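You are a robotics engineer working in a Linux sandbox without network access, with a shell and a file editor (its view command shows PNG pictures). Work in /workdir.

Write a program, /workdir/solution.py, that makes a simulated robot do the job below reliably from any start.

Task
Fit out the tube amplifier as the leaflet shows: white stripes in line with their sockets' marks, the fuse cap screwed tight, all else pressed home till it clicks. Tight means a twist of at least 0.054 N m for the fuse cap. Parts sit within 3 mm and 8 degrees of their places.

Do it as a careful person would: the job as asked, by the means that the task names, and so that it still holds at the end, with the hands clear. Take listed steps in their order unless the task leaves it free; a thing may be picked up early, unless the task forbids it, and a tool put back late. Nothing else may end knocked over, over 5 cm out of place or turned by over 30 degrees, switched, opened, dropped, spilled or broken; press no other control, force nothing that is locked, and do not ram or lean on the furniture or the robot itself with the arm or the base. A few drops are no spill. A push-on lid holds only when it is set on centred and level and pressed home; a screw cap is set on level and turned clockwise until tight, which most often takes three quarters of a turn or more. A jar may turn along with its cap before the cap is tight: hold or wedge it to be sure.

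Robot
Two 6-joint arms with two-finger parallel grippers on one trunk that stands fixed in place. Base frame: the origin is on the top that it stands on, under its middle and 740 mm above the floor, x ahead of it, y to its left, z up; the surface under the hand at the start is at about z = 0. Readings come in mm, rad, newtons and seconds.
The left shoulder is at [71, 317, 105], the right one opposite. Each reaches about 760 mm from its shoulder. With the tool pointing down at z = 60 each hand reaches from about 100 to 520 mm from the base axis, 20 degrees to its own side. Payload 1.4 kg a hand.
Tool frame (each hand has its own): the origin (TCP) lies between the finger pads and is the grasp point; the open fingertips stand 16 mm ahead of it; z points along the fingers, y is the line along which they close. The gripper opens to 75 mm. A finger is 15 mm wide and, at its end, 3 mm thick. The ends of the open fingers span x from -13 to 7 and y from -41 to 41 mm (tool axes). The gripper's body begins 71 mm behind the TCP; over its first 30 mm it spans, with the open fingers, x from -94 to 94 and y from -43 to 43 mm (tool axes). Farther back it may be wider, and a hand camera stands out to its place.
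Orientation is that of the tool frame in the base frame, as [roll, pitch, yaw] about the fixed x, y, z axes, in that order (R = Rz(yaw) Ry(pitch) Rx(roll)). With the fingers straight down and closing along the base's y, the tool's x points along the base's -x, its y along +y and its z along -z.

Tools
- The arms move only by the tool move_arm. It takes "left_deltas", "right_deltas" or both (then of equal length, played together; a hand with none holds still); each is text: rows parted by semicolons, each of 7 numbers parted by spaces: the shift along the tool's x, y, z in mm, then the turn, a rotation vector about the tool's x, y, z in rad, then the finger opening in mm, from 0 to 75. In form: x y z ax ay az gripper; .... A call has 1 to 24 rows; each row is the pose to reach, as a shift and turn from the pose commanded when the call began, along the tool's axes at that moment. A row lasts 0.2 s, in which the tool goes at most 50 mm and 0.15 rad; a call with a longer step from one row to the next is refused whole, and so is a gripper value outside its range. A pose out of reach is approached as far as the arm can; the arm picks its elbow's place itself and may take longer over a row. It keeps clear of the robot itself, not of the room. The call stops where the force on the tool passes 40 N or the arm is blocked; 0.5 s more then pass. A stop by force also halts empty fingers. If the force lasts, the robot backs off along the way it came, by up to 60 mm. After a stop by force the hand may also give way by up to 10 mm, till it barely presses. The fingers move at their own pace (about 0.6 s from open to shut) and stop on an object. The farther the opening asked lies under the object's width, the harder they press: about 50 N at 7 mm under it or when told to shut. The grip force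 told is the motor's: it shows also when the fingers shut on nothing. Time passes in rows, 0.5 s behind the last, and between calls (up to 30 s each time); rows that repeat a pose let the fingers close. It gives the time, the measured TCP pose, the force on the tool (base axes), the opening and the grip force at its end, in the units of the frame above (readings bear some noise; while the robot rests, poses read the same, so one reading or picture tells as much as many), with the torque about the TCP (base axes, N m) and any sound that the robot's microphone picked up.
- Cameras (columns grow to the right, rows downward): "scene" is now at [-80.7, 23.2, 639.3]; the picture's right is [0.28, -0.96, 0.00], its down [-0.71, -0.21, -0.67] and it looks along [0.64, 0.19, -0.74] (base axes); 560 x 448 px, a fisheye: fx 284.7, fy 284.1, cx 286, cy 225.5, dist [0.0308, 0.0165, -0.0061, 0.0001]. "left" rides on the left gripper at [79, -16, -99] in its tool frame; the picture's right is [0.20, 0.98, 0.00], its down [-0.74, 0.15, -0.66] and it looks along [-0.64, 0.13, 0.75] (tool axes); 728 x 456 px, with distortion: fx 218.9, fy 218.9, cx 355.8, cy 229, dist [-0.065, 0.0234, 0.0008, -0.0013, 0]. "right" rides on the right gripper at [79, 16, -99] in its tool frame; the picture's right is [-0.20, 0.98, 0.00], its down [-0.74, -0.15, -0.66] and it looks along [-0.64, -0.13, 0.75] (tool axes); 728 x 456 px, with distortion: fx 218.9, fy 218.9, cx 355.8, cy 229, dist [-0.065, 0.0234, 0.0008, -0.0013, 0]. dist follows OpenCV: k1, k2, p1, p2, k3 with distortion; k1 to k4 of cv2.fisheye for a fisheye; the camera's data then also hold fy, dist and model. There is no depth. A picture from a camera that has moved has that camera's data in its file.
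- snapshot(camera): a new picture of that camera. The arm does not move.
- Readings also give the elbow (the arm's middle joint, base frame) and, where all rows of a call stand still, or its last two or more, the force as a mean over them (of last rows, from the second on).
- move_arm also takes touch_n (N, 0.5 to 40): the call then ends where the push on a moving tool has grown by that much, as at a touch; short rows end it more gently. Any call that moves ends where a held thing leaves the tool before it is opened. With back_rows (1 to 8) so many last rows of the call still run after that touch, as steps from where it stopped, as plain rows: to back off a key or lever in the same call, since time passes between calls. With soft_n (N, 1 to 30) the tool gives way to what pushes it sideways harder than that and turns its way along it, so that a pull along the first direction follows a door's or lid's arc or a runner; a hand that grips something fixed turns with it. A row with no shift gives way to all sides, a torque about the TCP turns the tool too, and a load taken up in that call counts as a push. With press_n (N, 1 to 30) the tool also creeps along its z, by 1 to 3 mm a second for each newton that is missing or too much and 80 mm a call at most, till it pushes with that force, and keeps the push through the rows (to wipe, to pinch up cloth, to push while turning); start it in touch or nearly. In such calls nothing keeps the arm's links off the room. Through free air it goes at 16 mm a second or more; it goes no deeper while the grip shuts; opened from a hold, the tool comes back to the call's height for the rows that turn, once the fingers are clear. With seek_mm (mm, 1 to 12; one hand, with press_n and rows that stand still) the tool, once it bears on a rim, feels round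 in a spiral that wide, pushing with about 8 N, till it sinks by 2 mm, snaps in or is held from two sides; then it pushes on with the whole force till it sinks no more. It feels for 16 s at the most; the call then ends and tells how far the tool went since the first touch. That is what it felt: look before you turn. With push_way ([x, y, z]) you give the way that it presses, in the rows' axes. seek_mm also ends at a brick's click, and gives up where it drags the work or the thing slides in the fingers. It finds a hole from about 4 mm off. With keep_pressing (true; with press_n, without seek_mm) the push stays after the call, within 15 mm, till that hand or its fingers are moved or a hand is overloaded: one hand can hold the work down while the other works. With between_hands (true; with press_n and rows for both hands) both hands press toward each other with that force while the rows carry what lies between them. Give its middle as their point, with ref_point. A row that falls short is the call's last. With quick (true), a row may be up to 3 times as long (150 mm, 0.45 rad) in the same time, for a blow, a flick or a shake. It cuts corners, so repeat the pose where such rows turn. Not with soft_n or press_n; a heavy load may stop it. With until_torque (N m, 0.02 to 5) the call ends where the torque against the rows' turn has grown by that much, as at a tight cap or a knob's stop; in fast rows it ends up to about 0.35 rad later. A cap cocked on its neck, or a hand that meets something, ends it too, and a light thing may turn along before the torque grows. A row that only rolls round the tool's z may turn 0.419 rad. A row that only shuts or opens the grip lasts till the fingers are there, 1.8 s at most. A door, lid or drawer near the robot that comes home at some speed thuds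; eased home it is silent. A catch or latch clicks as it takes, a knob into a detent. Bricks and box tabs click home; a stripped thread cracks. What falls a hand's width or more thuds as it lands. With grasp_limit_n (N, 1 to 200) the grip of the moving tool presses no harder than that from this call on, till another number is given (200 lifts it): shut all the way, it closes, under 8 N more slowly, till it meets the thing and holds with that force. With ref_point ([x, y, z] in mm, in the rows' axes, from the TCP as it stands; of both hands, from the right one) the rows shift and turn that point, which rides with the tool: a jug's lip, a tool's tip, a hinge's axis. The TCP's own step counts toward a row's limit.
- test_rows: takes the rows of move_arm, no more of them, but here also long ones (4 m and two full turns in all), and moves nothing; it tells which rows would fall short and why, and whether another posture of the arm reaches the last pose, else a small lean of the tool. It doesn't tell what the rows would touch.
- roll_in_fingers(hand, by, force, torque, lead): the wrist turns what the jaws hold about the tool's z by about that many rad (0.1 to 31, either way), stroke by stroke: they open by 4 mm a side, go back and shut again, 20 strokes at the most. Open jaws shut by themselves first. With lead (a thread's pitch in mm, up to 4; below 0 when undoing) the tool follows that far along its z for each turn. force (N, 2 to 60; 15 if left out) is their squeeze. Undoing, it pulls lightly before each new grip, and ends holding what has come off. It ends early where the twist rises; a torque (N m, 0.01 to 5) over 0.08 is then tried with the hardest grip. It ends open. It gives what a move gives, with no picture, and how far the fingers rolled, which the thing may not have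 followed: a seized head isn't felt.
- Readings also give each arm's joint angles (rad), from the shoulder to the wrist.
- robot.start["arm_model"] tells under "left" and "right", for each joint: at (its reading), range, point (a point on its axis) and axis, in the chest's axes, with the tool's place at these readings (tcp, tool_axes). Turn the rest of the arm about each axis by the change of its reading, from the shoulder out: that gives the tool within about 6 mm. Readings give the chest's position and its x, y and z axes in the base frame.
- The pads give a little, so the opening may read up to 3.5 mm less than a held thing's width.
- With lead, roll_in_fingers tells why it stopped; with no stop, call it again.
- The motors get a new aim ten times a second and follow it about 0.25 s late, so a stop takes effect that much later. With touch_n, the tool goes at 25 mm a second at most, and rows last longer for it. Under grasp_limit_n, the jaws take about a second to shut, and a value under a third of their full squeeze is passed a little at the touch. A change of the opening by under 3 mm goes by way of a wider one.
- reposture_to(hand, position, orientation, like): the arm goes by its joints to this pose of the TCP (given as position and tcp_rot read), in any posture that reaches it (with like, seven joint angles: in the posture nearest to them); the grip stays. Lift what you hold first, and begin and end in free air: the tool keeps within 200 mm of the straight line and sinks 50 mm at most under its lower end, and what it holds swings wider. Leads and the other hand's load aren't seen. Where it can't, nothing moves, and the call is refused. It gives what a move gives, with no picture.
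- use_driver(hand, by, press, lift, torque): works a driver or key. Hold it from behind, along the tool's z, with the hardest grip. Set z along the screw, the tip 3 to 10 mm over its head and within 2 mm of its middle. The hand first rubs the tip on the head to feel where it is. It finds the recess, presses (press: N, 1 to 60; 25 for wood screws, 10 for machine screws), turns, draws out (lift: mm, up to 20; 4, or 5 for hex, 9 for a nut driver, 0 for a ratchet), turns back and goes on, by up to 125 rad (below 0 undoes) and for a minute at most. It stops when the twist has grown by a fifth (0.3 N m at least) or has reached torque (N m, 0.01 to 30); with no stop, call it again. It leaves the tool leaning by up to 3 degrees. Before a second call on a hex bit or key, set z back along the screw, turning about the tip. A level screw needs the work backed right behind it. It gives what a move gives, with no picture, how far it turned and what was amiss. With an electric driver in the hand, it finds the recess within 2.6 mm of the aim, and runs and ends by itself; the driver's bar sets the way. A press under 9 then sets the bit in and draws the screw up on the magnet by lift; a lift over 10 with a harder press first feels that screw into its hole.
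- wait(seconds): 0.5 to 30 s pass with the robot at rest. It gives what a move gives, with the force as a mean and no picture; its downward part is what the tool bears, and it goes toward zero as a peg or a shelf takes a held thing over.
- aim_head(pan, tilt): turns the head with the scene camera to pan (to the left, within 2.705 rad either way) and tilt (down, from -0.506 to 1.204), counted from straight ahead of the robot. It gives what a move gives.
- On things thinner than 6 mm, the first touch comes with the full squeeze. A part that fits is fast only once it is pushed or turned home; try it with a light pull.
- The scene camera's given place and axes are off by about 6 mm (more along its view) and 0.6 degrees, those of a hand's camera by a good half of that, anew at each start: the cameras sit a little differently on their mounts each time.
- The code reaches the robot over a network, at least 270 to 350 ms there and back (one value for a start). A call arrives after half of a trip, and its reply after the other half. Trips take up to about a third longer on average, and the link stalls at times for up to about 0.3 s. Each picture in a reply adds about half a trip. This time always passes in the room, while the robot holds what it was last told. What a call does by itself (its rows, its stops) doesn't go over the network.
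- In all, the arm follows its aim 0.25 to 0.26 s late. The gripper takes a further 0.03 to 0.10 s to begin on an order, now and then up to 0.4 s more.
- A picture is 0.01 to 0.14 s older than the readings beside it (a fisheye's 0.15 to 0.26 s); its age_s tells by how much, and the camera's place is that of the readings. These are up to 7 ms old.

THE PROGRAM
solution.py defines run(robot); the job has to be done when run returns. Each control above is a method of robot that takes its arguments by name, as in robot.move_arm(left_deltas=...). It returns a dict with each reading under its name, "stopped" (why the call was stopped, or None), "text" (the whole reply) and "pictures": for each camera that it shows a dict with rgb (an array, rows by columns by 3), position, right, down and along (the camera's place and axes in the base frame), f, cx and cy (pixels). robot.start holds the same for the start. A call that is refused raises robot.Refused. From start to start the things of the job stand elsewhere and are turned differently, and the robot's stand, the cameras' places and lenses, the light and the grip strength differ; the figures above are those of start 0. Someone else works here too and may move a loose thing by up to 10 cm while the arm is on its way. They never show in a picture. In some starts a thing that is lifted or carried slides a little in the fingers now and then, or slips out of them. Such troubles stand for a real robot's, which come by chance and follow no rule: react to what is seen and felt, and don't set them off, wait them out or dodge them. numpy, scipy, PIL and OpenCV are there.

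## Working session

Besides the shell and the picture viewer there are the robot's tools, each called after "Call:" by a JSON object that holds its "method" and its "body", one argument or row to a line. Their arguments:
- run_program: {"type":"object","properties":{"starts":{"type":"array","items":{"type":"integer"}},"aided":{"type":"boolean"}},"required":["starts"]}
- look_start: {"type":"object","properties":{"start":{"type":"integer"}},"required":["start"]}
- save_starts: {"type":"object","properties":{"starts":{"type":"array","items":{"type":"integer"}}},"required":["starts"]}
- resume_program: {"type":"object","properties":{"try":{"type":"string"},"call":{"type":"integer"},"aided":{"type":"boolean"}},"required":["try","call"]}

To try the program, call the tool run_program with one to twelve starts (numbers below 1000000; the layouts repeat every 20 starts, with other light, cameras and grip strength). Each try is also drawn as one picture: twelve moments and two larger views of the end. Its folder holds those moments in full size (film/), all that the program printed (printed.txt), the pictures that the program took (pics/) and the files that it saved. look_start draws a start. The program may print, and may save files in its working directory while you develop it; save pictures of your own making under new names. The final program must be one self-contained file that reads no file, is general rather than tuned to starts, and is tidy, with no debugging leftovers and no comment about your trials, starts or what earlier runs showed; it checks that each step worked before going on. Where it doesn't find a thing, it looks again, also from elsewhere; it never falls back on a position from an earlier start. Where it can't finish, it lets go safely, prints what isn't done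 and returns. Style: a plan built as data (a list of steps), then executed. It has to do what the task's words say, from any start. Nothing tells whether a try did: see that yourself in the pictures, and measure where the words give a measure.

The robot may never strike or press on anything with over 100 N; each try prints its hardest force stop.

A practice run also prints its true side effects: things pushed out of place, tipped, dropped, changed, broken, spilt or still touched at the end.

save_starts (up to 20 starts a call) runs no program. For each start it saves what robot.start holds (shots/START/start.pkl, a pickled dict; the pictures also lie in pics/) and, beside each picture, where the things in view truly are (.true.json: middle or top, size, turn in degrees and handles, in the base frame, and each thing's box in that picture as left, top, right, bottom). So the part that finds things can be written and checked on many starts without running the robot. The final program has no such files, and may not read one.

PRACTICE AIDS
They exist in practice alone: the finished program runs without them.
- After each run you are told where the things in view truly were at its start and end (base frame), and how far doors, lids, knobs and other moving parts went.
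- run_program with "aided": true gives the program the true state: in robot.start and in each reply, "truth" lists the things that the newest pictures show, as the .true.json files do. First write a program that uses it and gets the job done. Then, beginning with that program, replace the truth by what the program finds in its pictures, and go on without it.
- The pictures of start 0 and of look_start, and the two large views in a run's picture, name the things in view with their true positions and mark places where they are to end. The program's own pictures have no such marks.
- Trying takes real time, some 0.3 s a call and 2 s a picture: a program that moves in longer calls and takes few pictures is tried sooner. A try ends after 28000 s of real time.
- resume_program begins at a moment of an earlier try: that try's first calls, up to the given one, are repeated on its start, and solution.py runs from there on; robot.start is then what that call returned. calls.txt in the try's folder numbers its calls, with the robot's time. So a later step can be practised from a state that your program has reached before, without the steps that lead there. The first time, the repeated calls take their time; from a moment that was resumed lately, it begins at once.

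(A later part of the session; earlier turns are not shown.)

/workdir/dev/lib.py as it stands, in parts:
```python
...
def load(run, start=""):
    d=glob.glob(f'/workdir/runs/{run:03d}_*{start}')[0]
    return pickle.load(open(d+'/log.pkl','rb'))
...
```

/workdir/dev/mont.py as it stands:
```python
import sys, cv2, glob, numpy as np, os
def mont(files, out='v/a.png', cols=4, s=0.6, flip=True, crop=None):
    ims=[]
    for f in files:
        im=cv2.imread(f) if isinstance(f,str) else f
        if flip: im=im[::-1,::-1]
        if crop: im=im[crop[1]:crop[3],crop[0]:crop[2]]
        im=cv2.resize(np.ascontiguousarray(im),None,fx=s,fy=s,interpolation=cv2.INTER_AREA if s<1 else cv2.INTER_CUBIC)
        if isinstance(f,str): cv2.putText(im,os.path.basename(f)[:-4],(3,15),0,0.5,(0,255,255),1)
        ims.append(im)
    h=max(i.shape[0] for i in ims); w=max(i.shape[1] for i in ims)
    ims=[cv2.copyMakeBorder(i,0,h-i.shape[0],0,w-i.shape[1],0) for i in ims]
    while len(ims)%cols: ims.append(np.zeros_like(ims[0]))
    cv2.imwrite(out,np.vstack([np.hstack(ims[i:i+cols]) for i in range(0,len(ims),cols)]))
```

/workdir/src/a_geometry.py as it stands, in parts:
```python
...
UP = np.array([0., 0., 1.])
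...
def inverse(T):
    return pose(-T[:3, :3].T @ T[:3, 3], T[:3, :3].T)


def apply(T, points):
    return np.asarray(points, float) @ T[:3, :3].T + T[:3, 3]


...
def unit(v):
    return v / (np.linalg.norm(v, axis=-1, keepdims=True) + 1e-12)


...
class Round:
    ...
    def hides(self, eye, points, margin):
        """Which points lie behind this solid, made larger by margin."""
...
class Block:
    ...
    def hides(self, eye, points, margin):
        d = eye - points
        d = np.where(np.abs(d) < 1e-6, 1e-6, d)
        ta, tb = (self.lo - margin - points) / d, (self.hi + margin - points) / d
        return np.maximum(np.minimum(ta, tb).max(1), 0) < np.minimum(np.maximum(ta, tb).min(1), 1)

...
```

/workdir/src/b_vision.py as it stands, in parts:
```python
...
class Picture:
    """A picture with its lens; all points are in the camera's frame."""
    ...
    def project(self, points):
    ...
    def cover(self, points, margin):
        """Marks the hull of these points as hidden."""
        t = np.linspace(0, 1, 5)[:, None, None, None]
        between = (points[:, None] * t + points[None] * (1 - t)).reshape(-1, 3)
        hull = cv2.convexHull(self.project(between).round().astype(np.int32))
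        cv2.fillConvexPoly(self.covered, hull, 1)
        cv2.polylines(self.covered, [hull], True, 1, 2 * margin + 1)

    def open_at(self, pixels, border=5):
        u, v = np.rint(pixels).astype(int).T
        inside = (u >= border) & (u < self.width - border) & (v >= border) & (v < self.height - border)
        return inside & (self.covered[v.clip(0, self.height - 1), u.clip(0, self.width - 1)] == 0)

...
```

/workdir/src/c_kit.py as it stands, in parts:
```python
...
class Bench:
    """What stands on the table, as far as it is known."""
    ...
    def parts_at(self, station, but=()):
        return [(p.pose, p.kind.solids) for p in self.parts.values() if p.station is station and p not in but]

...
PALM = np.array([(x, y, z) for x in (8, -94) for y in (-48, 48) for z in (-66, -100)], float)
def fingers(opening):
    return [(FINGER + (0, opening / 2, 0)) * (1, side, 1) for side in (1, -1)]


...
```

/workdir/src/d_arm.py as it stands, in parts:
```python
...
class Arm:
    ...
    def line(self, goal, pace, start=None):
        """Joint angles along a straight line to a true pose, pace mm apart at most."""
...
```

Call:
{"method": "run_program", "body": {
  "starts": [1,3,4,5,8,12],
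  "aided": true
}}

```text
start 1: the program ran to its end; ended at 270 s after 120 calls; force stops 0; side effects: none; picture: runs/012_start1/film.png
truly, at the start (base frame, mm): amplifier chassis middle [300.0, 167.0, 54.0], turned -96.0 degrees; glass fuse middle [238.0, 585.0, 24.0], turned -101.0 degrees; pilot bulb middle [215.0, 467.0, 22.0], turned -101.0 degrees; fuse cap middle [227.0, 526.0, 20.0], turned -101.0 degrees; pilot dome middle [204.0, 408.0, 27.0], turned -101.0 degrees; round control knob middle [212.0, -194.0, 18.0], turned -89.0 degrees; round control knob middle [214.0, -274.0, 18.0], turned -89.0 degrees; small tube middle [303.0, 552.0, 38.0], turned -101.0 degrees; small tube middle [290.0, 483.0, 38.0], turned -101.0 degrees; small tube middle [276.0, 415.0, 38.0], turned -101.0 degrees; tube shield middle [372.0, 539.0, 38.0], turned -101.0 degrees; tube shield middle [358.0, 470.0, 38.0], turned -101.0 degrees; tube shield middle [345.0, 401.0, 38.0], turned -101.0 degrees; rectifier tube middle [297.0, -148.0, 54.0], turned -54.0 degrees; can capacitor middle [298.0, -208.0, 54.0], turned -139.0 degrees; output tube middle [298.0, -263.0, 64.0], turned -114.0 degrees
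truly, at the end (base frame, mm): amplifier chassis middle [300.0, 167.0, 54.0], turned -96.0 degrees; pilot dome middle [204.0, 408.0, 27.0], turned -101.0 degrees; round control knob middle [212.0, -194.0, 18.0], turned -89.0 degrees; round control knob middle [214.0, -274.0, 18.0], turned -89.0 degrees; small tube middle [290.0, 483.0, 38.0], turned -101.0 degrees; small tube middle [276.0, 415.0, 38.0], turned -101.0 degrees; tube shield middle [372.0, 539.0, 38.0], turned -101.0 degrees; tube shield middle [358.0, 470.0, 38.0], turned -101.0 degrees; tube shield middle [345.0, 401.0, 38.0], turned -101.0 degrees; rectifier tube middle [297.0, -148.0, 54.0], turned -54.0 degrees; can capacitor middle [298.0, -208.0, 54.0], turned -139.0 degrees; output tube middle [298.0, -263.0, 64.0], turned -114.0 degrees; output tube middle [299.0, -318.0, 64.0], turned -29.0 degrees; amplifier parts board middle [298.0, -233.0, 11.0], turned -89.0 degrees; amplifier parts board middle [319.0, 478.0, 10.0], turned -101.0 degrees; amplifier leaflet middle [575.0, -108.0, 133.0], turned -93.0 degrees
2. -6. -1.  4.]
  SHAKE right miss [-0.03 -0.37  1.02] then down [-0.5  -0.71 -6.1 ] bias [ 7. -5.  2. -6. -1.  4.]
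   look 112 output tube 2 support 0.66 n 949 [-0.04  0.34  0.36 -0.37  0.41  0.33]
  SHAKE right miss [ 0.29  1.05 -0.2 ] then down [ 0.1  -0.2  -4.91] bias [ 6.  4. -1. -7. -0.  1.]
  SHAKE right miss [ 0.59  0.82 -1.62] then down [-1.   -0.5  -7.01] bias [ 6.  4. -1. -7. -0.  1.]
  SHAKE right miss [-0.82 -0.24 -3.03] then down [ 0.6   0.61 -2.89] bias [ 6.  4. -1. -7. -0.  1.]

start 3: the program ran to its end; ended at 262 s after 120 calls; force stops 0; side effects: none; picture: runs/012_start3/film.png
truly, at the start (base frame, mm): amplifier chassis middle [374.0, 175.0, 54.0], turned -77.0 degrees; glass fuse middle [269.0, 581.0, 24.0], turned -92.0 degrees; fuse cap middle [267.0, 521.0, 20.0], turned -92.0 degrees; pilot dome middle [263.0, 401.0, 27.0], turned -92.0 degrees; round control knob middle [269.0, -191.0, 18.0], turned -89.0 degrees; round control knob middle [270.0, -271.0, 18.0], turned -89.0 degrees; small tube middle [338.0, 559.0, 38.0], turned -92.0 degrees; small tube middle [336.0, 489.0, 38.0], turned -92.0 degrees; small tube middle [334.0, 419.0, 38.0], turned -92.0 degrees; tube shield middle [408.0, 557.0, 38.0], turned -92.0 degrees; tube shield middle [406.0, 487.0, 38.0], turned -92.0 degrees; tube shield middle [404.0, 417.0, 38.0], turned -92.0 degrees; rectifier tube middle [354.0, -145.0, 54.0], turned -54.0 degrees; can capacitor middle [354.0, -205.0, 54.0], turned -139.0 degrees; output tube middle [355.0, -260.0, 64.0], turned -114.0 degrees; output tube middle [355.0, -315.0, 64.0], turned -29.0 degrees
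truly, at the end (base frame, mm): amplifier chassis middle [374.0, 175.0, 54.0], turned -77.0 degrees; glass fuse middle [269.0, 581.0, 24.0], turned -92.0 degrees; pilot bulb middle [265.0, 461.0, 22.0], turned -92.0 degrees; fuse cap middle [267.0, 521.0, 20.0], turned -92.0 degrees; pilot dome middle [263.0, 401.0, 27.0], turned -92.0 degrees; round control knob middle [269.0, -191.0, 18.0], turned -89.0 degrees; round control knob middle [270.0, -271.0, 18.0], turned -89.0 degrees; small tube middle [338.0, 559.0, 38.0], turned -92.0 degrees; small tube middle [336.0, 489.0, 38.0], turned -92.0 degrees; small tube middle [334.0, 419.0, 38.0], turned -92.0 degrees; tube shield middle [408.0, 557.0, 38.0], turned -92.0 degrees; tube shield middle [406.0, 487.0, 38.0], turned -92.0 degrees; tube shield middle [404.0, 417.0, 38.0], turned -92.0 degrees; rectifier tube middle [354.0, -145.0, 54.0], turned -54.0 degrees; can capacitor middle [354.0, -205.0, 54.0], turned -139.0 degrees; output tube middle [355.0, -260.0, 64.0], turned -114.0 degrees
. -2. -3.  4. -1.]
  SHAKE right miss [0.31 0.35 1.79] then down [ 0.09 -0.11 -4.6 ] bias [ 1. -2. -2. -3.  4. -1.]
   look 112 output tube 2 support 0.80 n 987 [ 1.53  1.48 -0.37  0.22 -0.12 -0.37]
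  SHAKE right miss [-0.33  0.93 -1.3 ] then down [-0.21 -0.12 -6.51] bias [ 1.  0.  5. -5.  1.  2.]
  SHAKE right miss [-0.11  0.91 -1.41] then down [ 0.01 -0.81 -7.  ] bias [ 1.  0.  5. -5.  1.  2.]
  SHAKE right miss [-0.23  0.63 -3.8 ] then down [-0.2  -0.31 -4.99] bias [ 1.  0.  5. -5.  1.  2.]

start 4: the program ran to its end; ended at 264 s after 120 calls; force stops 0; side effects: none; picture: runs/012_start4/film.png
truly, at the start (base frame, mm): amplifier chassis middle [374.0, 175.0, 54.0], turned -106.0 degrees; glass fuse middle [257.0, 583.0, 24.0], turned -87.0 degrees; pilot bulb middle [263.0, 463.0, 22.0], turned -87.0 degrees; fuse cap middle [260.0, 523.0, 20.0], turned -87.0 degrees; pilot dome middle [266.0, 403.0, 27.0], turned -87.0 degrees; round control knob middle [268.0, -178.0, 18.0], turned -95.0 degrees; round control knob middle [261.0, -257.0, 18.0], turned -95.0 degrees; small tube middle [328.0, 566.0, 38.0], turned -87.0 degrees; small tube middle [331.0, 496.0, 38.0], turned -87.0 degrees; small tube middle [335.0, 426.0, 38.0], turned -87.0 degrees; tube shield middle [398.0, 570.0, 38.0], turned -87.0 degrees; tube shield middle [401.0, 500.0, 38.0], turned -87.0 degrees; tube shield middle [405.0, 430.0, 38.0], turned -87.0 degrees; rectifier tube middle [357.0, -141.0, 54.0], turned -60.0 degrees; can capacitor middle [352.0, -201.0, 54.0], turned -145.0 degrees; output tube middle [346.0, -255.0, 64.0], turned -120.0 degrees
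truly, at the end (base frame, mm): amplifier chassis middle [374.0, 175.0, 54.0], turned -106.0 degrees; fuse cap middle [260.0, 523.0, 20.0], turned -87.0 degrees; pilot dome middle [266.0, 403.0, 27.0], turned -87.0 degrees; round control knob middle [268.0, -178.0, 18.0], turned -95.0 degrees; round control knob middle [261.0, -257.0, 18.0], turned -95.0 degrees; small tube middle [331.0, 496.0, 38.0], turned -87.0 degrees; small tube middle [335.0, 426.0, 38.0], turned -87.0 degrees; tube shield middle [398.0, 570.0, 38.0], turned -87.0 degrees; tube shield middle [401.0, 500.0, 38.0], turned -87.0 degrees; tube shield middle [405.0, 430.0, 38.0], turned -87.0 degrees; rectifier tube middle [357.0, -141.0, 54.0], turned -60.0 degrees; can capacitor middle [352.0, -201.0, 54.0], turned -145.0 degrees; output tube middle [346.0, -255.0, 64.0], turned -120.0 degrees; output tube middle [341.0, -310.0, 64.0], turned -35.0 degrees; amplifier parts board middle [361.0, 498.0, 10.0], turned -87.0 degrees; amplifier parts board middle [349.0, -226.0, 11.0], turned -95.0 degrees
. -1. -0. -1.]
  SHAKE right miss [ 0.48 -0.8  -0.58] then down [ 0.19  0.49 -2.21] bias [-2. -3. -1. -1. -0. -1.]
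   look 112 output tube 2 support 0.70 n 1094 [ 3.11 -0.28 -0.06  0.19  0.42 -0.08]
  SHAKE right miss [ 0.16  0.35 -2.85] then down [ 0.08 -0.22 -4.3 ] bias [-0.  6. -4.  1.  2. -2.]
  SHAKE right miss [-0.09 -0.2  -3.73] then down [ 0.49  0.3  -2.41] bias [-0.  6. -4.  1.  2. -2.]
  SHAKE right miss [ 0.69  0.08 -0.59] then down [-0.32 -0.13 -4.6 ] bias [-0.  6. -4.  1.  2. -2.]

start 5: the program ran to its end; ended at 270 s after 120 calls; force stops 0; side effects: none; picture: runs/012_start5/film.png
truly, at the start (base frame, mm): amplifier chassis middle [361.0, 188.0, 54.0], turned -91.0 degrees; glass fuse middle [252.0, 577.0, 24.0], turned -86.0 degrees; pilot bulb middle [260.0, 457.0, 22.0], turned -86.0 degrees; fuse cap middle [256.0, 517.0, 20.0], turned -86.0 degrees; pilot dome middle [265.0, 397.0, 27.0], turned -86.0 degrees; round control knob middle [258.0, -189.0, 18.0], turned -93.0 degrees; round control knob middle [255.0, -269.0, 18.0], turned -93.0 degrees; small tube middle [323.0, 562.0, 38.0], turned -86.0 degrees; small tube middle [328.0, 492.0, 38.0], turned -86.0 degrees; small tube middle [333.0, 422.0, 38.0], turned -86.0 degrees; tube shield middle [393.0, 567.0, 38.0], turned -86.0 degrees; tube shield middle [398.0, 497.0, 38.0], turned -86.0 degrees; tube shield middle [403.0, 427.0, 38.0], turned -86.0 degrees; rectifier tube middle [345.0, -148.0, 54.0], turned -58.0 degrees; can capacitor middle [342.0, -208.0, 54.0], turned -143.0 degrees; output tube middle [340.0, -263.0, 64.0], turned -118.0 degrees
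truly, at the end (base frame, mm): amplifier chassis middle [361.0, 188.0, 54.0], turned -91.0 degrees; fuse cap middle [256.0, 517.0, 20.0], turned -86.0 degrees; pilot dome middle [265.0, 397.0, 27.0], turned -86.0 degrees; round control knob middle [258.0, -189.0, 18.0], turned -93.0 degrees; round control knob middle [255.0, -269.0, 18.0], turned -93.0 degrees; small tube middle [333.0, 422.0, 38.0], turned -86.0 degrees; tube shield middle [393.0, 567.0, 38.0], turned -86.0 degrees; tube shield middle [398.0, 497.0, 38.0], turned -86.0 degrees; tube shield middle [403.0, 427.0, 38.0], turned -86.0 degrees; rectifier tube middle [345.0, -148.0, 54.0], turned -58.0 degrees; can capacitor middle [342.0, -208.0, 54.0], turned -143.0 degrees; output tube middle [340.0, -263.0, 64.0], turned -118.0 degrees; output tube middle [337.0, -318.0, 64.0], turned -33.0 degrees; amplifier parts board middle [358.0, 494.0, 10.0], turned -86.0 degrees; amplifier parts board middle [341.0, -233.0, 11.0], turned -93.0 degrees; toaster browning dial middle [130.0, 832.0, 38.0], turned to 100.0 degrees (shut 0.0, open 250.0)
truly, parts that move: toaster browning dial turns from 0 (shut) to 250 (open) degrees: 100 at the start, 100 to 100 on the way, 100 at the end
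.  4.  7. -0.]
  SHAKE right miss [-0.79 -0.8   2.6 ] then down [ 0.38  0.41 -3.79] bias [13. -7. -1.  4.  7. -0.]
   look 112 output tube 2 support 0.67 n 1112 [ 2.97  1.73 -0.99 -0.24  0.51  0.24]
  SHAKE right miss [ 0.01  0.15 -1.47] then down [ 0.48  0.62 -2.03] bias [10. -1. -2.  4.  0. -5.]
  SHAKE right miss [ 0.47 -0.13 -1.58] then down [-0.29 -0.22 -3.01] bias [10. -1. -2.  4.  0. -5.]
  SHAKE right miss [ 0.1  -0.47 -3.17] then down [ 0.86  1.12 -1.62] bias [10. -1. -2.  4.  0. -5.]

start 8: the program ran to its end; ended at 265 s after 120 calls; force stops 0; side effects: none; picture: runs/012_start8/film.png
truly, at the start (base frame, mm): amplifier chassis middle [309.0, 158.0, 54.0], turned -92.0 degrees; glass fuse middle [217.0, 584.0, 24.0], turned -93.0 degrees; pilot bulb middle [211.0, 464.0, 22.0], turned -93.0 degrees; fuse cap middle [214.0, 524.0, 20.0], turned -93.0 degrees; pilot dome middle [208.0, 404.0, 27.0], turned -93.0 degrees; round control knob middle [213.0, -171.0, 18.0], turned -96.0 degrees; round control knob middle [205.0, -251.0, 18.0], turned -96.0 degrees; small tube middle [286.0, 560.0, 38.0], turned -93.0 degrees; small tube middle [282.0, 490.0, 38.0], turned -93.0 degrees; small tube middle [279.0, 421.0, 38.0], turned -93.0 degrees; tube shield middle [356.0, 557.0, 38.0], turned -93.0 degrees; tube shield middle [352.0, 487.0, 38.0], turned -93.0 degrees; tube shield middle [349.0, 417.0, 38.0], turned -93.0 degrees; rectifier tube middle [302.0, -135.0, 54.0], turned -61.0 degrees; can capacitor middle [296.0, -194.0, 54.0], turned -146.0 degrees; output tube middle [291.0, -249.0, 64.0], turned -121.0 degrees
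truly, at the end (base frame, mm): amplifier chassis middle [309.0, 158.0, 54.0], turned -92.0 degrees; pilot dome middle [208.0, 404.0, 27.0], turned -93.0 degrees; round control knob middle [213.0, -171.0, 18.0], turned -96.0 degrees; round control knob middle [205.0, -251.0, 18.0], turned -96.0 degrees; small tube middle [279.0, 421.0, 38.0], turned -93.0 degrees; tube shield middle [356.0, 557.0, 38.0], turned -93.0 degrees; tube shield middle [352.0, 487.0, 38.0], turned -93.0 degrees; tube shield middle [349.0, 417.0, 38.0], turned -93.0 degrees; rectifier tube middle [302.0, -135.0, 54.0], turned -61.0 degrees; can capacitor middle [296.0, -194.0, 54.0], turned -146.0 degrees; output tube middle [291.0, -249.0, 64.0], turned -121.0 degrees; output tube middle [285.0, -304.0, 64.0], turned -36.0 degrees; amplifier parts board middle [294.0, -219.0, 11.0], turned -96.0 degrees; amplifier parts board middle [312.0, 489.0, 10.0], turned -93.0 degrees; toaster browning dial middle [80.0, 832.0, 38.0], turned to 100.0 degrees (shut 0.0, open 250.0); amplifier leaflet middle [579.0, -65.0, 133.0], turned -89.0 degrees
truly, parts that move: toaster browning dial turns from 0 (shut) to 250 (open) degrees: 100 at the start, 100 to 100 on the way, 100 at the end
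KE right miss [0.43 0.61 0.28] then down [-0.1  -0.11 -2.6 ] bias [ 16.  -7.  -5.  -2.  10. -16.]
   look 112 output tube 2 support 0.60 n 927 [ 0.    0.66  0.57 -0.39  0.46  0.54]
  SHAKE right miss [-0.51  0.35 -1.72] then down [-0.31  0.9  -3.3 ] bias [ 13.  -3.  -8.   3.   5. -18.]
  SHAKE right miss [-0.54  0.18 -0.21] then down [ 0.39  0.72 -4.29] bias [ 13.  -3.  -8.   3.   5. -18.]
  SHAKE right miss [-0.34  0.39 -1.71] then down [ 0.1   0.52 -2.19] bias [ 13.  -3.  -8.   3.   5. -18.]

start 12: the program ran to its end; ended at 269 s after 121 calls; force stops 0; side effects: none; picture: runs/012_start12/film.png
truly, at the start (base frame, mm): amplifier chassis middle [327.0, 175.0, 54.0], turned -81.0 degrees; glass fuse middle [260.0, 580.0, 24.0], turned -90.0 degrees; pilot bulb middle [260.0, 460.0, 22.0], turned -90.0 degrees; fuse cap middle [260.0, 520.0, 20.0], turned -90.0 degrees; pilot dome middle [260.0, 400.0, 27.0], turned -90.0 degrees; round control knob middle [271.0, -212.0, 18.0], turned -86.0 degrees; round control knob middle [276.0, -292.0, 18.0], turned -86.0 degrees; small tube middle [330.0, 560.0, 38.0], turned -90.0 degrees; small tube middle [330.0, 490.0, 38.0], turned -90.0 degrees; small tube middle [330.0, 420.0, 38.0], turned -90.0 degrees; tube shield middle [400.0, 560.0, 38.0], turned -90.0 degrees; tube shield middle [400.0, 490.0, 38.0], turned -90.0 degrees; tube shield middle [400.0, 420.0, 38.0], turned -90.0 degrees; rectifier tube middle [353.0, -162.0, 54.0], turned -51.0 degrees; can capacitor middle [357.0, -222.0, 54.0], turned -136.0 degrees; output tube middle [360.0, -276.0, 64.0], turned -111.0 degrees
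truly, at the end (base frame, mm): amplifier chassis middle [327.0, 175.0, 54.0], turned -81.0 degrees; glass fuse middle [260.0, 580.0, 24.0], turned -90.0 degrees; pilot bulb middle [260.0, 460.0, 22.0], turned -90.0 degrees; fuse cap middle [260.0, 520.0, 20.0], turned -90.0 degrees; pilot dome middle [260.0, 400.0, 27.0], turned -90.0 degrees; round control knob middle [271.0, -212.0, 18.0], turned -86.0 degrees; round control knob middle [276.0, -292.0, 18.0], turned -86.0 degrees; small tube middle [330.0, 560.0, 38.0], turned -90.0 degrees; small tube middle [330.0, 490.0, 38.0], turned -90.0 degrees; small tube middle [330.0, 420.0, 38.0], turned -90.0 degrees; tube shield middle [400.0, 560.0, 38.0], turned -90.0 degrees; tube shield middle [400.0, 490.0, 38.0], turned -90.0 degrees; tube shield middle [400.0, 420.0, 38.0], turned -90.0 degrees; rectifier tube middle [353.0, -162.0, 54.0], turned -51.0 degrees; can capacitor middle [357.0, -222.0, 54.0], turned -136.0 degrees; output tube middle [360.0, -276.0, 64.0], turned -111.0 degrees
.  5. -5. -0. -0.]
  SHAKE right miss [0.49 0.17 0.44] then down [-0.25 -0.65 -5.06] bias [-2. -4.  5. -5. -0. -0.]
   look 113 output tube 2 support 0.74 n 994 [ 0.96  0.69  1.62 -0.05  0.38 -0.35]
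  SHAKE right miss [ 0.06 -1.2  -0.18] then down [ 0.81  1.58 -3.3 ] bias [-1. -6. -2.  2. -0. -1.]
  SHAKE right miss [-0.12 -0.58 -2.26] then down [ 0.58 -0.21 -3.11] bias [-1. -6. -2.  2. -0. -1.]
  SHAKE right miss [ 0.61 -0.05  3.96] then down [ 0.04 -0.57 -6.05] bias [-1. -6. -2.  2. -0. -1.]
```

```bash
cd /workdir; python3 - <<'EOF'
import re,glob,numpy as np
np.set_printoptions(precision=2,suppress=True)
for f in sorted(glob.glob('runs/012*/printed.txt')):
    t=open(f).read()
    for h in ('left','right'):
        A=np.array([[float(x) for g in m for x in g.split()] for m in re.findall(r'SHAKE %s miss \[(.*?)\] then down \[(.*?)\]'%h,t)])
        if len(A): print(f[5:17],h,len(A),'miss rms',np.sqrt((A[:,:3]**2).mean(0)),'down mean',A[:,3:].mean(0),'rms',np.sqrt((A[:,3:5]**2).mean(0)),'total',np.sqrt(((A[:,:2]+A[:,3:5])**2).mean(0)))
    s=[float(x) for x in re.findall(r'support (\S+)',t)]; print('   support min %.2f mean %.2f'%(min(s),np.mean(s)),len(s), re.findall(r'mount.*',t))
EOF
```

```text
012_start1/p left 12 miss rms [0.69 0.33 0.61] down mean [ 0.5   0.02 -4.05] rms [0.88 0.41] total [0.64 0.22]
012_start1/p right 12 miss rms [0.8  0.67 2.4 ] down mean [-0.1  -0.09 -5.38] rms [0.5 0.6] total [0.77 0.59]
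   support min 0.50 mean 0.67 28 ['mount True [ 79.68 -16.51 -95.97]', 'mount True [ 78.75  15.91 -97.97]']
012_start12/ left 12 miss rms [0.84 0.64 1.06] down mean [ 0.65 -0.24 -4.35] rms [0.84 0.51] total [1.39 0.49]
012_start12/ right 12 miss rms [0.43 0.59 2.26] down mean [-0.03  0.14 -5.07] rms [0.53 0.9 ] total [0.65 0.67]
   support min 0.64 mean 0.71 29 ['mount True [ 76.76 -15.29 -94.95]', 'mount True [ 76.57  14.43 -97.03]']
012_start3/p left 12 miss rms [0.46 0.46 0.83] down mean [ 0.62 -0.17 -3.66] rms [0.84 0.31] total [0.74 0.65]
012_start3/p right 12 miss rms [0.3  0.51 3.13] down mean [-0.07 -0.19 -6.26] rms [0.44 0.44] total [0.49 0.58]
   support min 0.62 mean 0.72 29 ['mount True [ 79.01 -15.94 -98.7 ]', 'mount True [ 72.98  19.62 -98.39]']
012_start4/p left 12 miss rms [0.56 0.3  0.98] down mean [ 0.9  -0.25 -3.65] rms [0.98 0.4 ] total [0.73 0.41]
012_start4/p right 12 miss rms [0.45 0.56 2.33] down mean [ 0.15  0.23 -3.39] rms [0.37 0.51] total [0.5  0.46]
   support min 0.55 mean 0.64 29 ['mount True [  75.78  -14.6  -101.37]', 'mount True [ 77.62  12.72 -97.52]']
012_start5/p left 12 miss rms [0.59 0.5  1.32] down mean [ 0.77 -0.07 -3.33] rms [0.96 0.32] total [1.05 0.44]
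012_start5/p right 12 miss rms [0.6  0.57 3.12] down mean [ 0.24  0.26 -3.89] rms [0.54 0.56] total [0.56 0.69]
   support min 0.18 mean 0.59 28 ['mount True [ 75.31 -12.11 -99.69]', 'mount True [  76.43   12.68 -100.22]']
012_start8/p left 12 miss rms [0.61 0.65 0.73] down mean [ 0.49 -0.18 -4.06] rms [0.83 0.6 ] total [0.72 0.67]
012_start8/p right 12 miss rms [0.59 0.43 2.92] down mean [ 0.06  0.49 -3.28] rms [0.29 0.65] total [0.51 0.76]
   support min 0.58 mean 0.64 28 ['mount True [ 81.07 -14.47 -99.9 ]', 'mount True [ 79.85  14.54 -98.05]']
```

```bash
cd /workdir; grep -n -B3 -A2 "support 0.1" runs/012_start5/printed.txt | cut -c1-150; cat > dev/ringmap.py <<'EOF'
exec(open('/workdir/dev/lib.py').read())
B=Bench()
def dataset(kind, most=170):
    out=[]
    for st in (1,3,4,5,8,12):
        LOG,SH=load(12,'start%d'%st)
        for sh in SH:
            if 'view' not in sh: continue
            pic=None
            for p in B.parts.values():
                if p.kind is kind and p.station.name==sh['station']:
                    V=sh['view']@p.pose; c=apply(V,(0,0,kind.height/2))
                    if np.linalg.norm(c)>most or c[2]<.6*np.linalg.norm(c): continue
                    if pic is None:
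                        pic=Picture(sh['data'])
                        for pts in fingers(sh['width'])+[PALM]: pic.cover(apply(inverse(sh['mount']),pts),2)
                    others=[(inverse(p.pose)@T,s) for T,s in [(np.eye(4),p.station.solids)]+B.parts_at(p.station,[p])]
                    out.append((pic,V,others))
    return out
def hidden(eye,P,others):
    h=np.zeros(len(P),bool)
    for T,S in others:
        b=inverse(T); e,p=apply(b,eye),apply(b,P)
        for s in S: h|=s.hides(e,p,0.)
    return h
def maps(kind):
    R=max(s.profile[:,0].max() for s in kind.solids)+3; H=kind.height+4
    r=np.arange(0,R,.1); z=np.arange(-2,H,.2); rr,zz=np.meshgrid(r,z)
    ring=np.zeros(rr.shape); nr=ring+1e-3; sil=np.zeros(rr.shape); ns=sil+1e-3
    D=dataset(kind)
    for pic,V,others in D:
        eye=inverse(V)[:3,3]; to=np.arctan2(eye[1],eye[0]); far=np.hypot(*eye[:2])
        gx,gy=(cv2.Sobel(pic.smooth,cv2.CV_32F,a,1-a)/8 for a in (1,0))
        def resp(P,Tn):
            px=pic.project(apply(V,P)); d=unit(pic.project(apply(V,P+.1*Tn))-px); u,v=px.astype(np.float32).reshape(rr.shape+(2,)).transpose(2,0,1)
            X,Y=(cv2.remap(g,np.ascontiguousarray(u),np.ascontiguousarray(v),cv2.INTER_CUBIC).reshape(-1,3) for g in (gx,gy))
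            a=np.linalg.norm(X*d[:,1:]-Y*d[:,:1],axis=1); b=np.linalg.norm(X*d[:,:1]+Y*d[:,1:],axis=1)
            ok=pic.open_at(px)
            return (np.sqrt(np.maximum(a-b,0))*ok).reshape(rr.shape),ok.reshape(rr.shape)
        for a in to+np.radians([-70,-52,-35,-12,12,35,52,70]):
            P=np.stack([rr*np.cos(a),rr*np.sin(a),zz],2).reshape(-1,3); v,ok=resp(P,np.array([-np.sin(a),np.cos(a),0])); ring+=v; nr+=ok
        for s in (-1,1):
            a=to+s*np.arccos(np.clip(rr/far,0,1)); P=np.stack([rr*np.cos(a),rr*np.sin(a),zz],2).reshape(-1,3); v,ok=resp(P,UP); sil+=v; ns+=ok
    return r,z,ring/nr,sil/ns,len(D)
if __name__=='__main__':
    res={}
    for n in sys.argv[1:]:
        res[n]=maps(globals()[n]); print(n,res[n][-1],flush=True); pickle.dump(res[n],open(f'/tmp/map_{n}.pkl','wb'))
EOF
(python3 dev/ringmap.py FUSE BULB DOME CAP KNOB SMALL_TUBE & python3 dev/ringmap.py SHIELD RECTIFIER CAPACITOR OUTPUT_TUBE; wait)
cat > dev/showmap.py <<'EOF'
import pickle,sys,cv2,numpy as np
ims=[]; S=float(sys.argv[1])
for n in sys.argv[2:]:
    r,z,ring,sil,_=pickle.load(open(f'/tmp/map_{n}.pkl','rb'))
    for m in (ring,sil):
        im=cv2.applyColorMap(np.uint8(np.clip(m/m.max(),0,1)**1.5*255),cv2.COLORMAP_INFERNO)
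        im=cv2.resize(im[::-1],None,fx=S*.1,fy=S*.2,interpolation=cv2.INTER_AREA)
        im=cv2.copyMakeBorder(im,18,0,22,4,0)
        for t in range(0,int(z[-1]),5): y=int(18+(z[-1]+.1-t)*S); cv2.line(im,(18,y),(26,y),(255,255,255)); cv2.putText(im,str(t),(0,y+3),0,.33,(255,255,255))
        for t in range(0,int(r[-1]),5): x=int(22+(t+.05)*S); cv2.line(im,(x,im.shape[0]-6),(x,im.shape[0]),(255,255,255))
        cv2.putText(im,n[:7],(22,12),0,.4,(0,255,255)); ims.append(im)
h=max(i.shape[0] for i in ims); cv2.imwrite('/workdir/v/a.png',np.hstack([cv2.copyMakeBorder(i,h-i.shape[0],0,0,0,0) for i in ims]))
EOF
python3 dev/showmap.py 9 FUSE BULB DOME CAP KNOB SMALL_TUBE
```

```text
18-  SHAKE left miss [-0.34  0.93 -1.03] then down [ 0.01 -0.   -3.72] bias [-5. -3. -2.  4. -3. -2.]
19-  SHAKE left miss [-0.66  0.21  1.  ] then down [ 1.19  0.01 -4.53] bias [-5. -3. -2.  4. -3. -2.]
20-  SHAKE left miss [-0.75  0.47 -0.7 ] then down [ 1.07 -0.02 -5.09] bias [-5. -3. -2.  4. -3. -2.]
21:   look 44 small tube 1 support 0.18 n 776 [0. 0. 0. 0. 0. 0.]
22-  SHAKE left miss [ 0.72 -0.53  0.72] then down [ 0.84  0.16 -3.7 ] bias [-1.  1. -7.  6. -1. -0.]
23-  SHAKE left miss [-0.1   0.17 -1.47] then down [ 0.89 -0.44 -2.93] bias [-1.  1. -7.  6. -1. -0.]
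FUSE 8
BULB 20
DOME 18
SHIELD 21
CAP 16
KNOB 27
RECTIFIER 8
CAPACITOR 16
SMALL_TUBE 65
OUTPUT_TUBE 44
```

View /workdir/v/a.png

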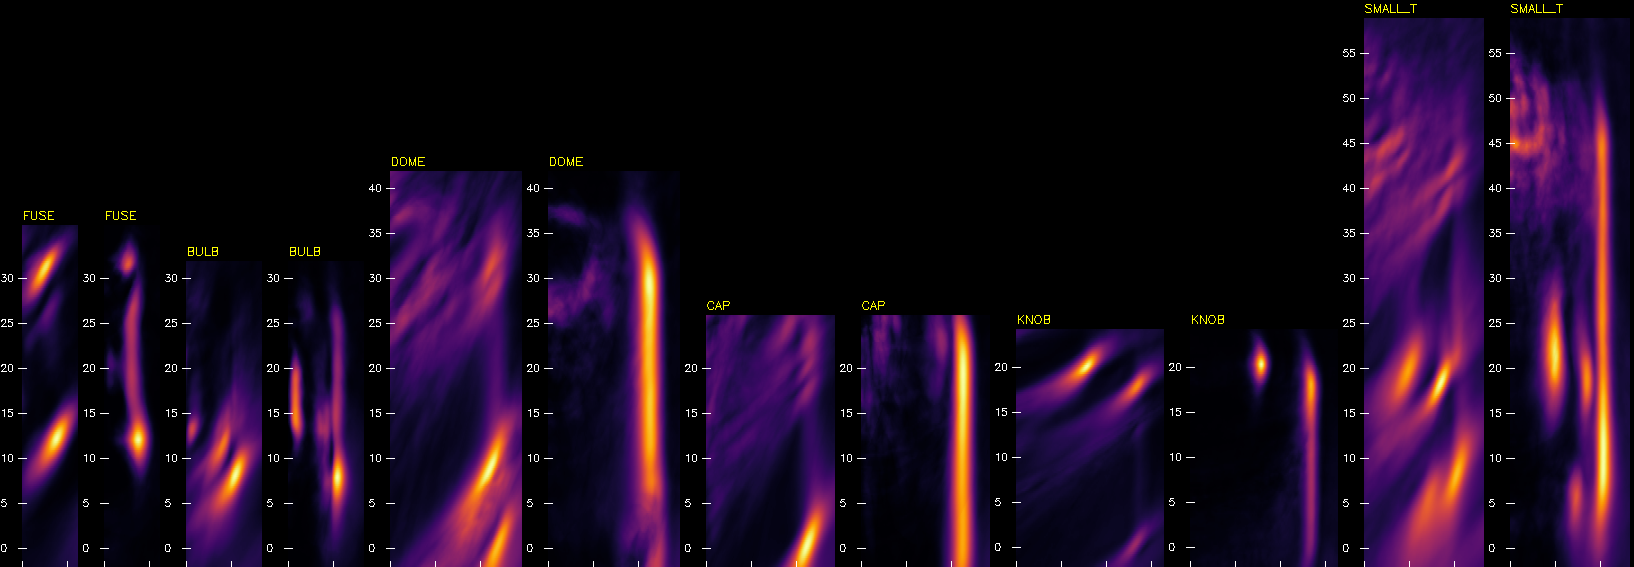

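```bash
cd /workdir && ls -la . src dev runs | head -120 && wc -l src/*.py dev/*.py
```

```text
.:
total 92
drwxr-xr-x 10 agent agent  4096 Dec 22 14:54 .
drwxr-xr-x 22 root  root   4096 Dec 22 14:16 ..
drwxr-xr-x  2 agent agent  4096 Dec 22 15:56 __pycache__
drwxr-xr-x  2 agent agent  4096 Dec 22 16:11 dev
drwxr-xr-x  2 agent agent  4096 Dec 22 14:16 pics
drwxr-xr-x 24 agent agent  4096 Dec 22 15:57 runs
drwxr-xr-x 22 agent agent  4096 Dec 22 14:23 shots
-rw-r--r--  1 agent agent 52065 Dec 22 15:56 solution.py
drwxr-xr-x  2 agent agent  4096 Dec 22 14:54 src
drwxr-xr-x  3 agent agent  4096 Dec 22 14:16 start0
drwxr-xr-x  2 agent agent  4096 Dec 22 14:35 v

dev:
total 140
drwxr-xr-x  2 agent agent 4096 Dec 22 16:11 .
drwxr-xr-x 10 agent agent 4096 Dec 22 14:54 ..
-rw-r--r--  1 agent agent 2064 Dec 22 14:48 ba.py
-rw-r--r--  1 agent agent 2104 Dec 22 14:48 ba1.py
-rw-r--r--  1 agent agent  673 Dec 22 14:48 ba2.py
-rw-r--r--  1 agent agent 3383 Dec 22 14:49 ba3.py
-rw-r--r--  1 agent agent 1558 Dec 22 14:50 ba4.py
-rw-r--r--  1 agent agent 3339 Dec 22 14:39 base.py
-rw-r--r--  1 agent agent 2096 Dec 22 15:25 debug.py
-rw-r--r--  1 agent agent  538 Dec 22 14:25 e1.py
-rw-r--r--  1 agent agent 2069 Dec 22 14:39 e2.py
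-rw-r--r--  1 agent agent 2351 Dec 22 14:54 e3.py
-rw-r--r--  1 agent agent  679 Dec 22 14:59 e4.py
-rw-r--r--  1 agent agent  729 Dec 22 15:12 e5.py
-rw-r--r--  1 agent agent 1489 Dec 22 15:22 e6.py
-rw-r--r--  1 agent agent 2063 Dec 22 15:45 e7.py
-rw-r--r--  1 agent agent 2483 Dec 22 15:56 e8.py
-rw-r--r--  1 agent agent 6474 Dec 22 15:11 exp.py
-rw-r--r--  1 agent agent 3000 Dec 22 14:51 fing.py
-rw-r--r--  1 agent agent 1111 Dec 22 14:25 geo.py
-rw-r--r--  1 agent agent 1462 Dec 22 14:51 kfit.py
-rw-r--r--  1 agent agent 1419 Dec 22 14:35 kin.py
-rw-r--r--  1 agent agent 1342 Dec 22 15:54 lib.py
-rwxr-xr-x  1 agent agent  176 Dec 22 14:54 mk.sh
-rw-r--r--  1 agent agent  817 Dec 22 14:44 mont.py
-rw-r--r--  1 agent agent  438 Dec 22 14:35 rect.py
-rw-r--r--  1 agent agent 2608 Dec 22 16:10 ringmap.py
-rw-r--r--  1 agent agent  880 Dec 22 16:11 showmap.py
-rw-r--r--  1 agent agent  581 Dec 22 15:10 t1.py
-rw-r--r--  1 agent agent  758 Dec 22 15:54 t2.py
-rw-r--r--  1 agent agent  593 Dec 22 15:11 t3.py
-rw-r--r--  1 agent agent 1197 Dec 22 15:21 t4.py
-rw-r--r--  1 agent agent  521 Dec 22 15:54 t5.py
-rw-r--r--  1 agent agent 2047 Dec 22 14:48 tools.py

runs:
total 96
drwxr-xr-x 24 agent agent 4096 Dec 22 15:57 .
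drwxr-xr-x 10 agent agent 4096 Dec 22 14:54 ..
drwxr-xr-x  3 agent agent 4096 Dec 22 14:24 002_start1
drwxr-xr-x  4 agent agent 4096 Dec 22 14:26 003_start0
drwxr-xr-x  4 agent agent 4096 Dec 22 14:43 004_start7
drwxr-xr-x  4 agent agent 4096 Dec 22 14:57 005_start7
drwxr-xr-x  4 agent agent 4096 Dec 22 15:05 006_start7
drwxr-xr-x  4 agent agent 4096 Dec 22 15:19 007_start7
drwxr-xr-x  4 agent agent 4096 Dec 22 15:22 008_start2
drwxr-xr-x  4 agent agent 4096 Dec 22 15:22 008_start7
drwxr-xr-x  4 agent agent 4096 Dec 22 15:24 009_start2
drwxr-xr-x  4 agent agent 4096 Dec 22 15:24 009_start7
drwxr-xr-x  4 agent agent 4096 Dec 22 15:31 010_start0
drwxr-xr-x  4 agent agent 4096 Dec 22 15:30 010_start11
drwxr-xr-x  4 agent agent 4096 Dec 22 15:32 010_start2
drwxr-xr-x  4 agent agent 4096 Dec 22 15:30 010_start7
drwxr-xr-x  4 agent agent 4096 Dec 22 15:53 011_start2
drwxr-xr-x  4 agent agent 4096 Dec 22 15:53 011_start7
drwxr-xr-x  4 agent agent 4096 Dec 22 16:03 012_start1
drwxr-xr-x  4 agent agent 4096 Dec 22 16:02 012_start12
drwxr-xr-x  4 agent agent 4096 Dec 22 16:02 012_start3
drwxr-xr-x  4 agent agent 4096 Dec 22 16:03 012_start4
drwxr-xr-x  4 agent agent 4096 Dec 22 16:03 012_start5
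drwxr-xr-x  4 agent agent 4096 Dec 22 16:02 012_start8

src:
total 56
drwxr-xr-x  2 agent agent  4096 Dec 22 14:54 .
drwxr-xr-x 10 agent agent  4096 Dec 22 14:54 ..
-rw-r--r--  1 agent agent  7291 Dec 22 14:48 a_geometry.py
-rw-r--r--  1 agent agent 10210 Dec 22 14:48 b_vision.py
-rw-r--r--  1 agent agent  9199 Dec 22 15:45 c_kit.py
-rw-r--r--  1 agent agent  8022 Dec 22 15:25 d_arm.py
-rw-r--r--  1 agent agent  6290 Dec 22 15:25 e_cell.py
  196 src/a_geometry.py
  199 src/b_vision.py
  174 src/c_kit.py
  166 src/d_arm.py
  119 src/e_cell.py
   36 dev/ba.py
   33 dev/ba1.py
    9 dev/ba2.py
   44 dev/ba3.py
   26 dev/ba4.py
   76 dev/base.py
   37 dev/debug.py
   11 dev/e1.py
   30 dev/e2.py
   37 dev/e3.py
   15 dev/e4.py
   14 dev/e5.py
   19 dev/e6.py
   29 dev/e7.py
   31 dev/e8.py
  100 dev/exp.py
   49 dev/fing.py
   24 dev/geo.py
   21 dev/kfit.py
   28 dev/kin.py
   21 dev/lib.py
   14 dev/mont.py
    9 dev/rect.py
   48 dev/ringmap.py
   12 dev/showmap.py
   12 dev/t1.py
   10 dev/t2.py
   11 dev/t3.py
   19 dev/t4.py
    8 dev/t5.py
   32 dev/tools.py
 1719 total
```

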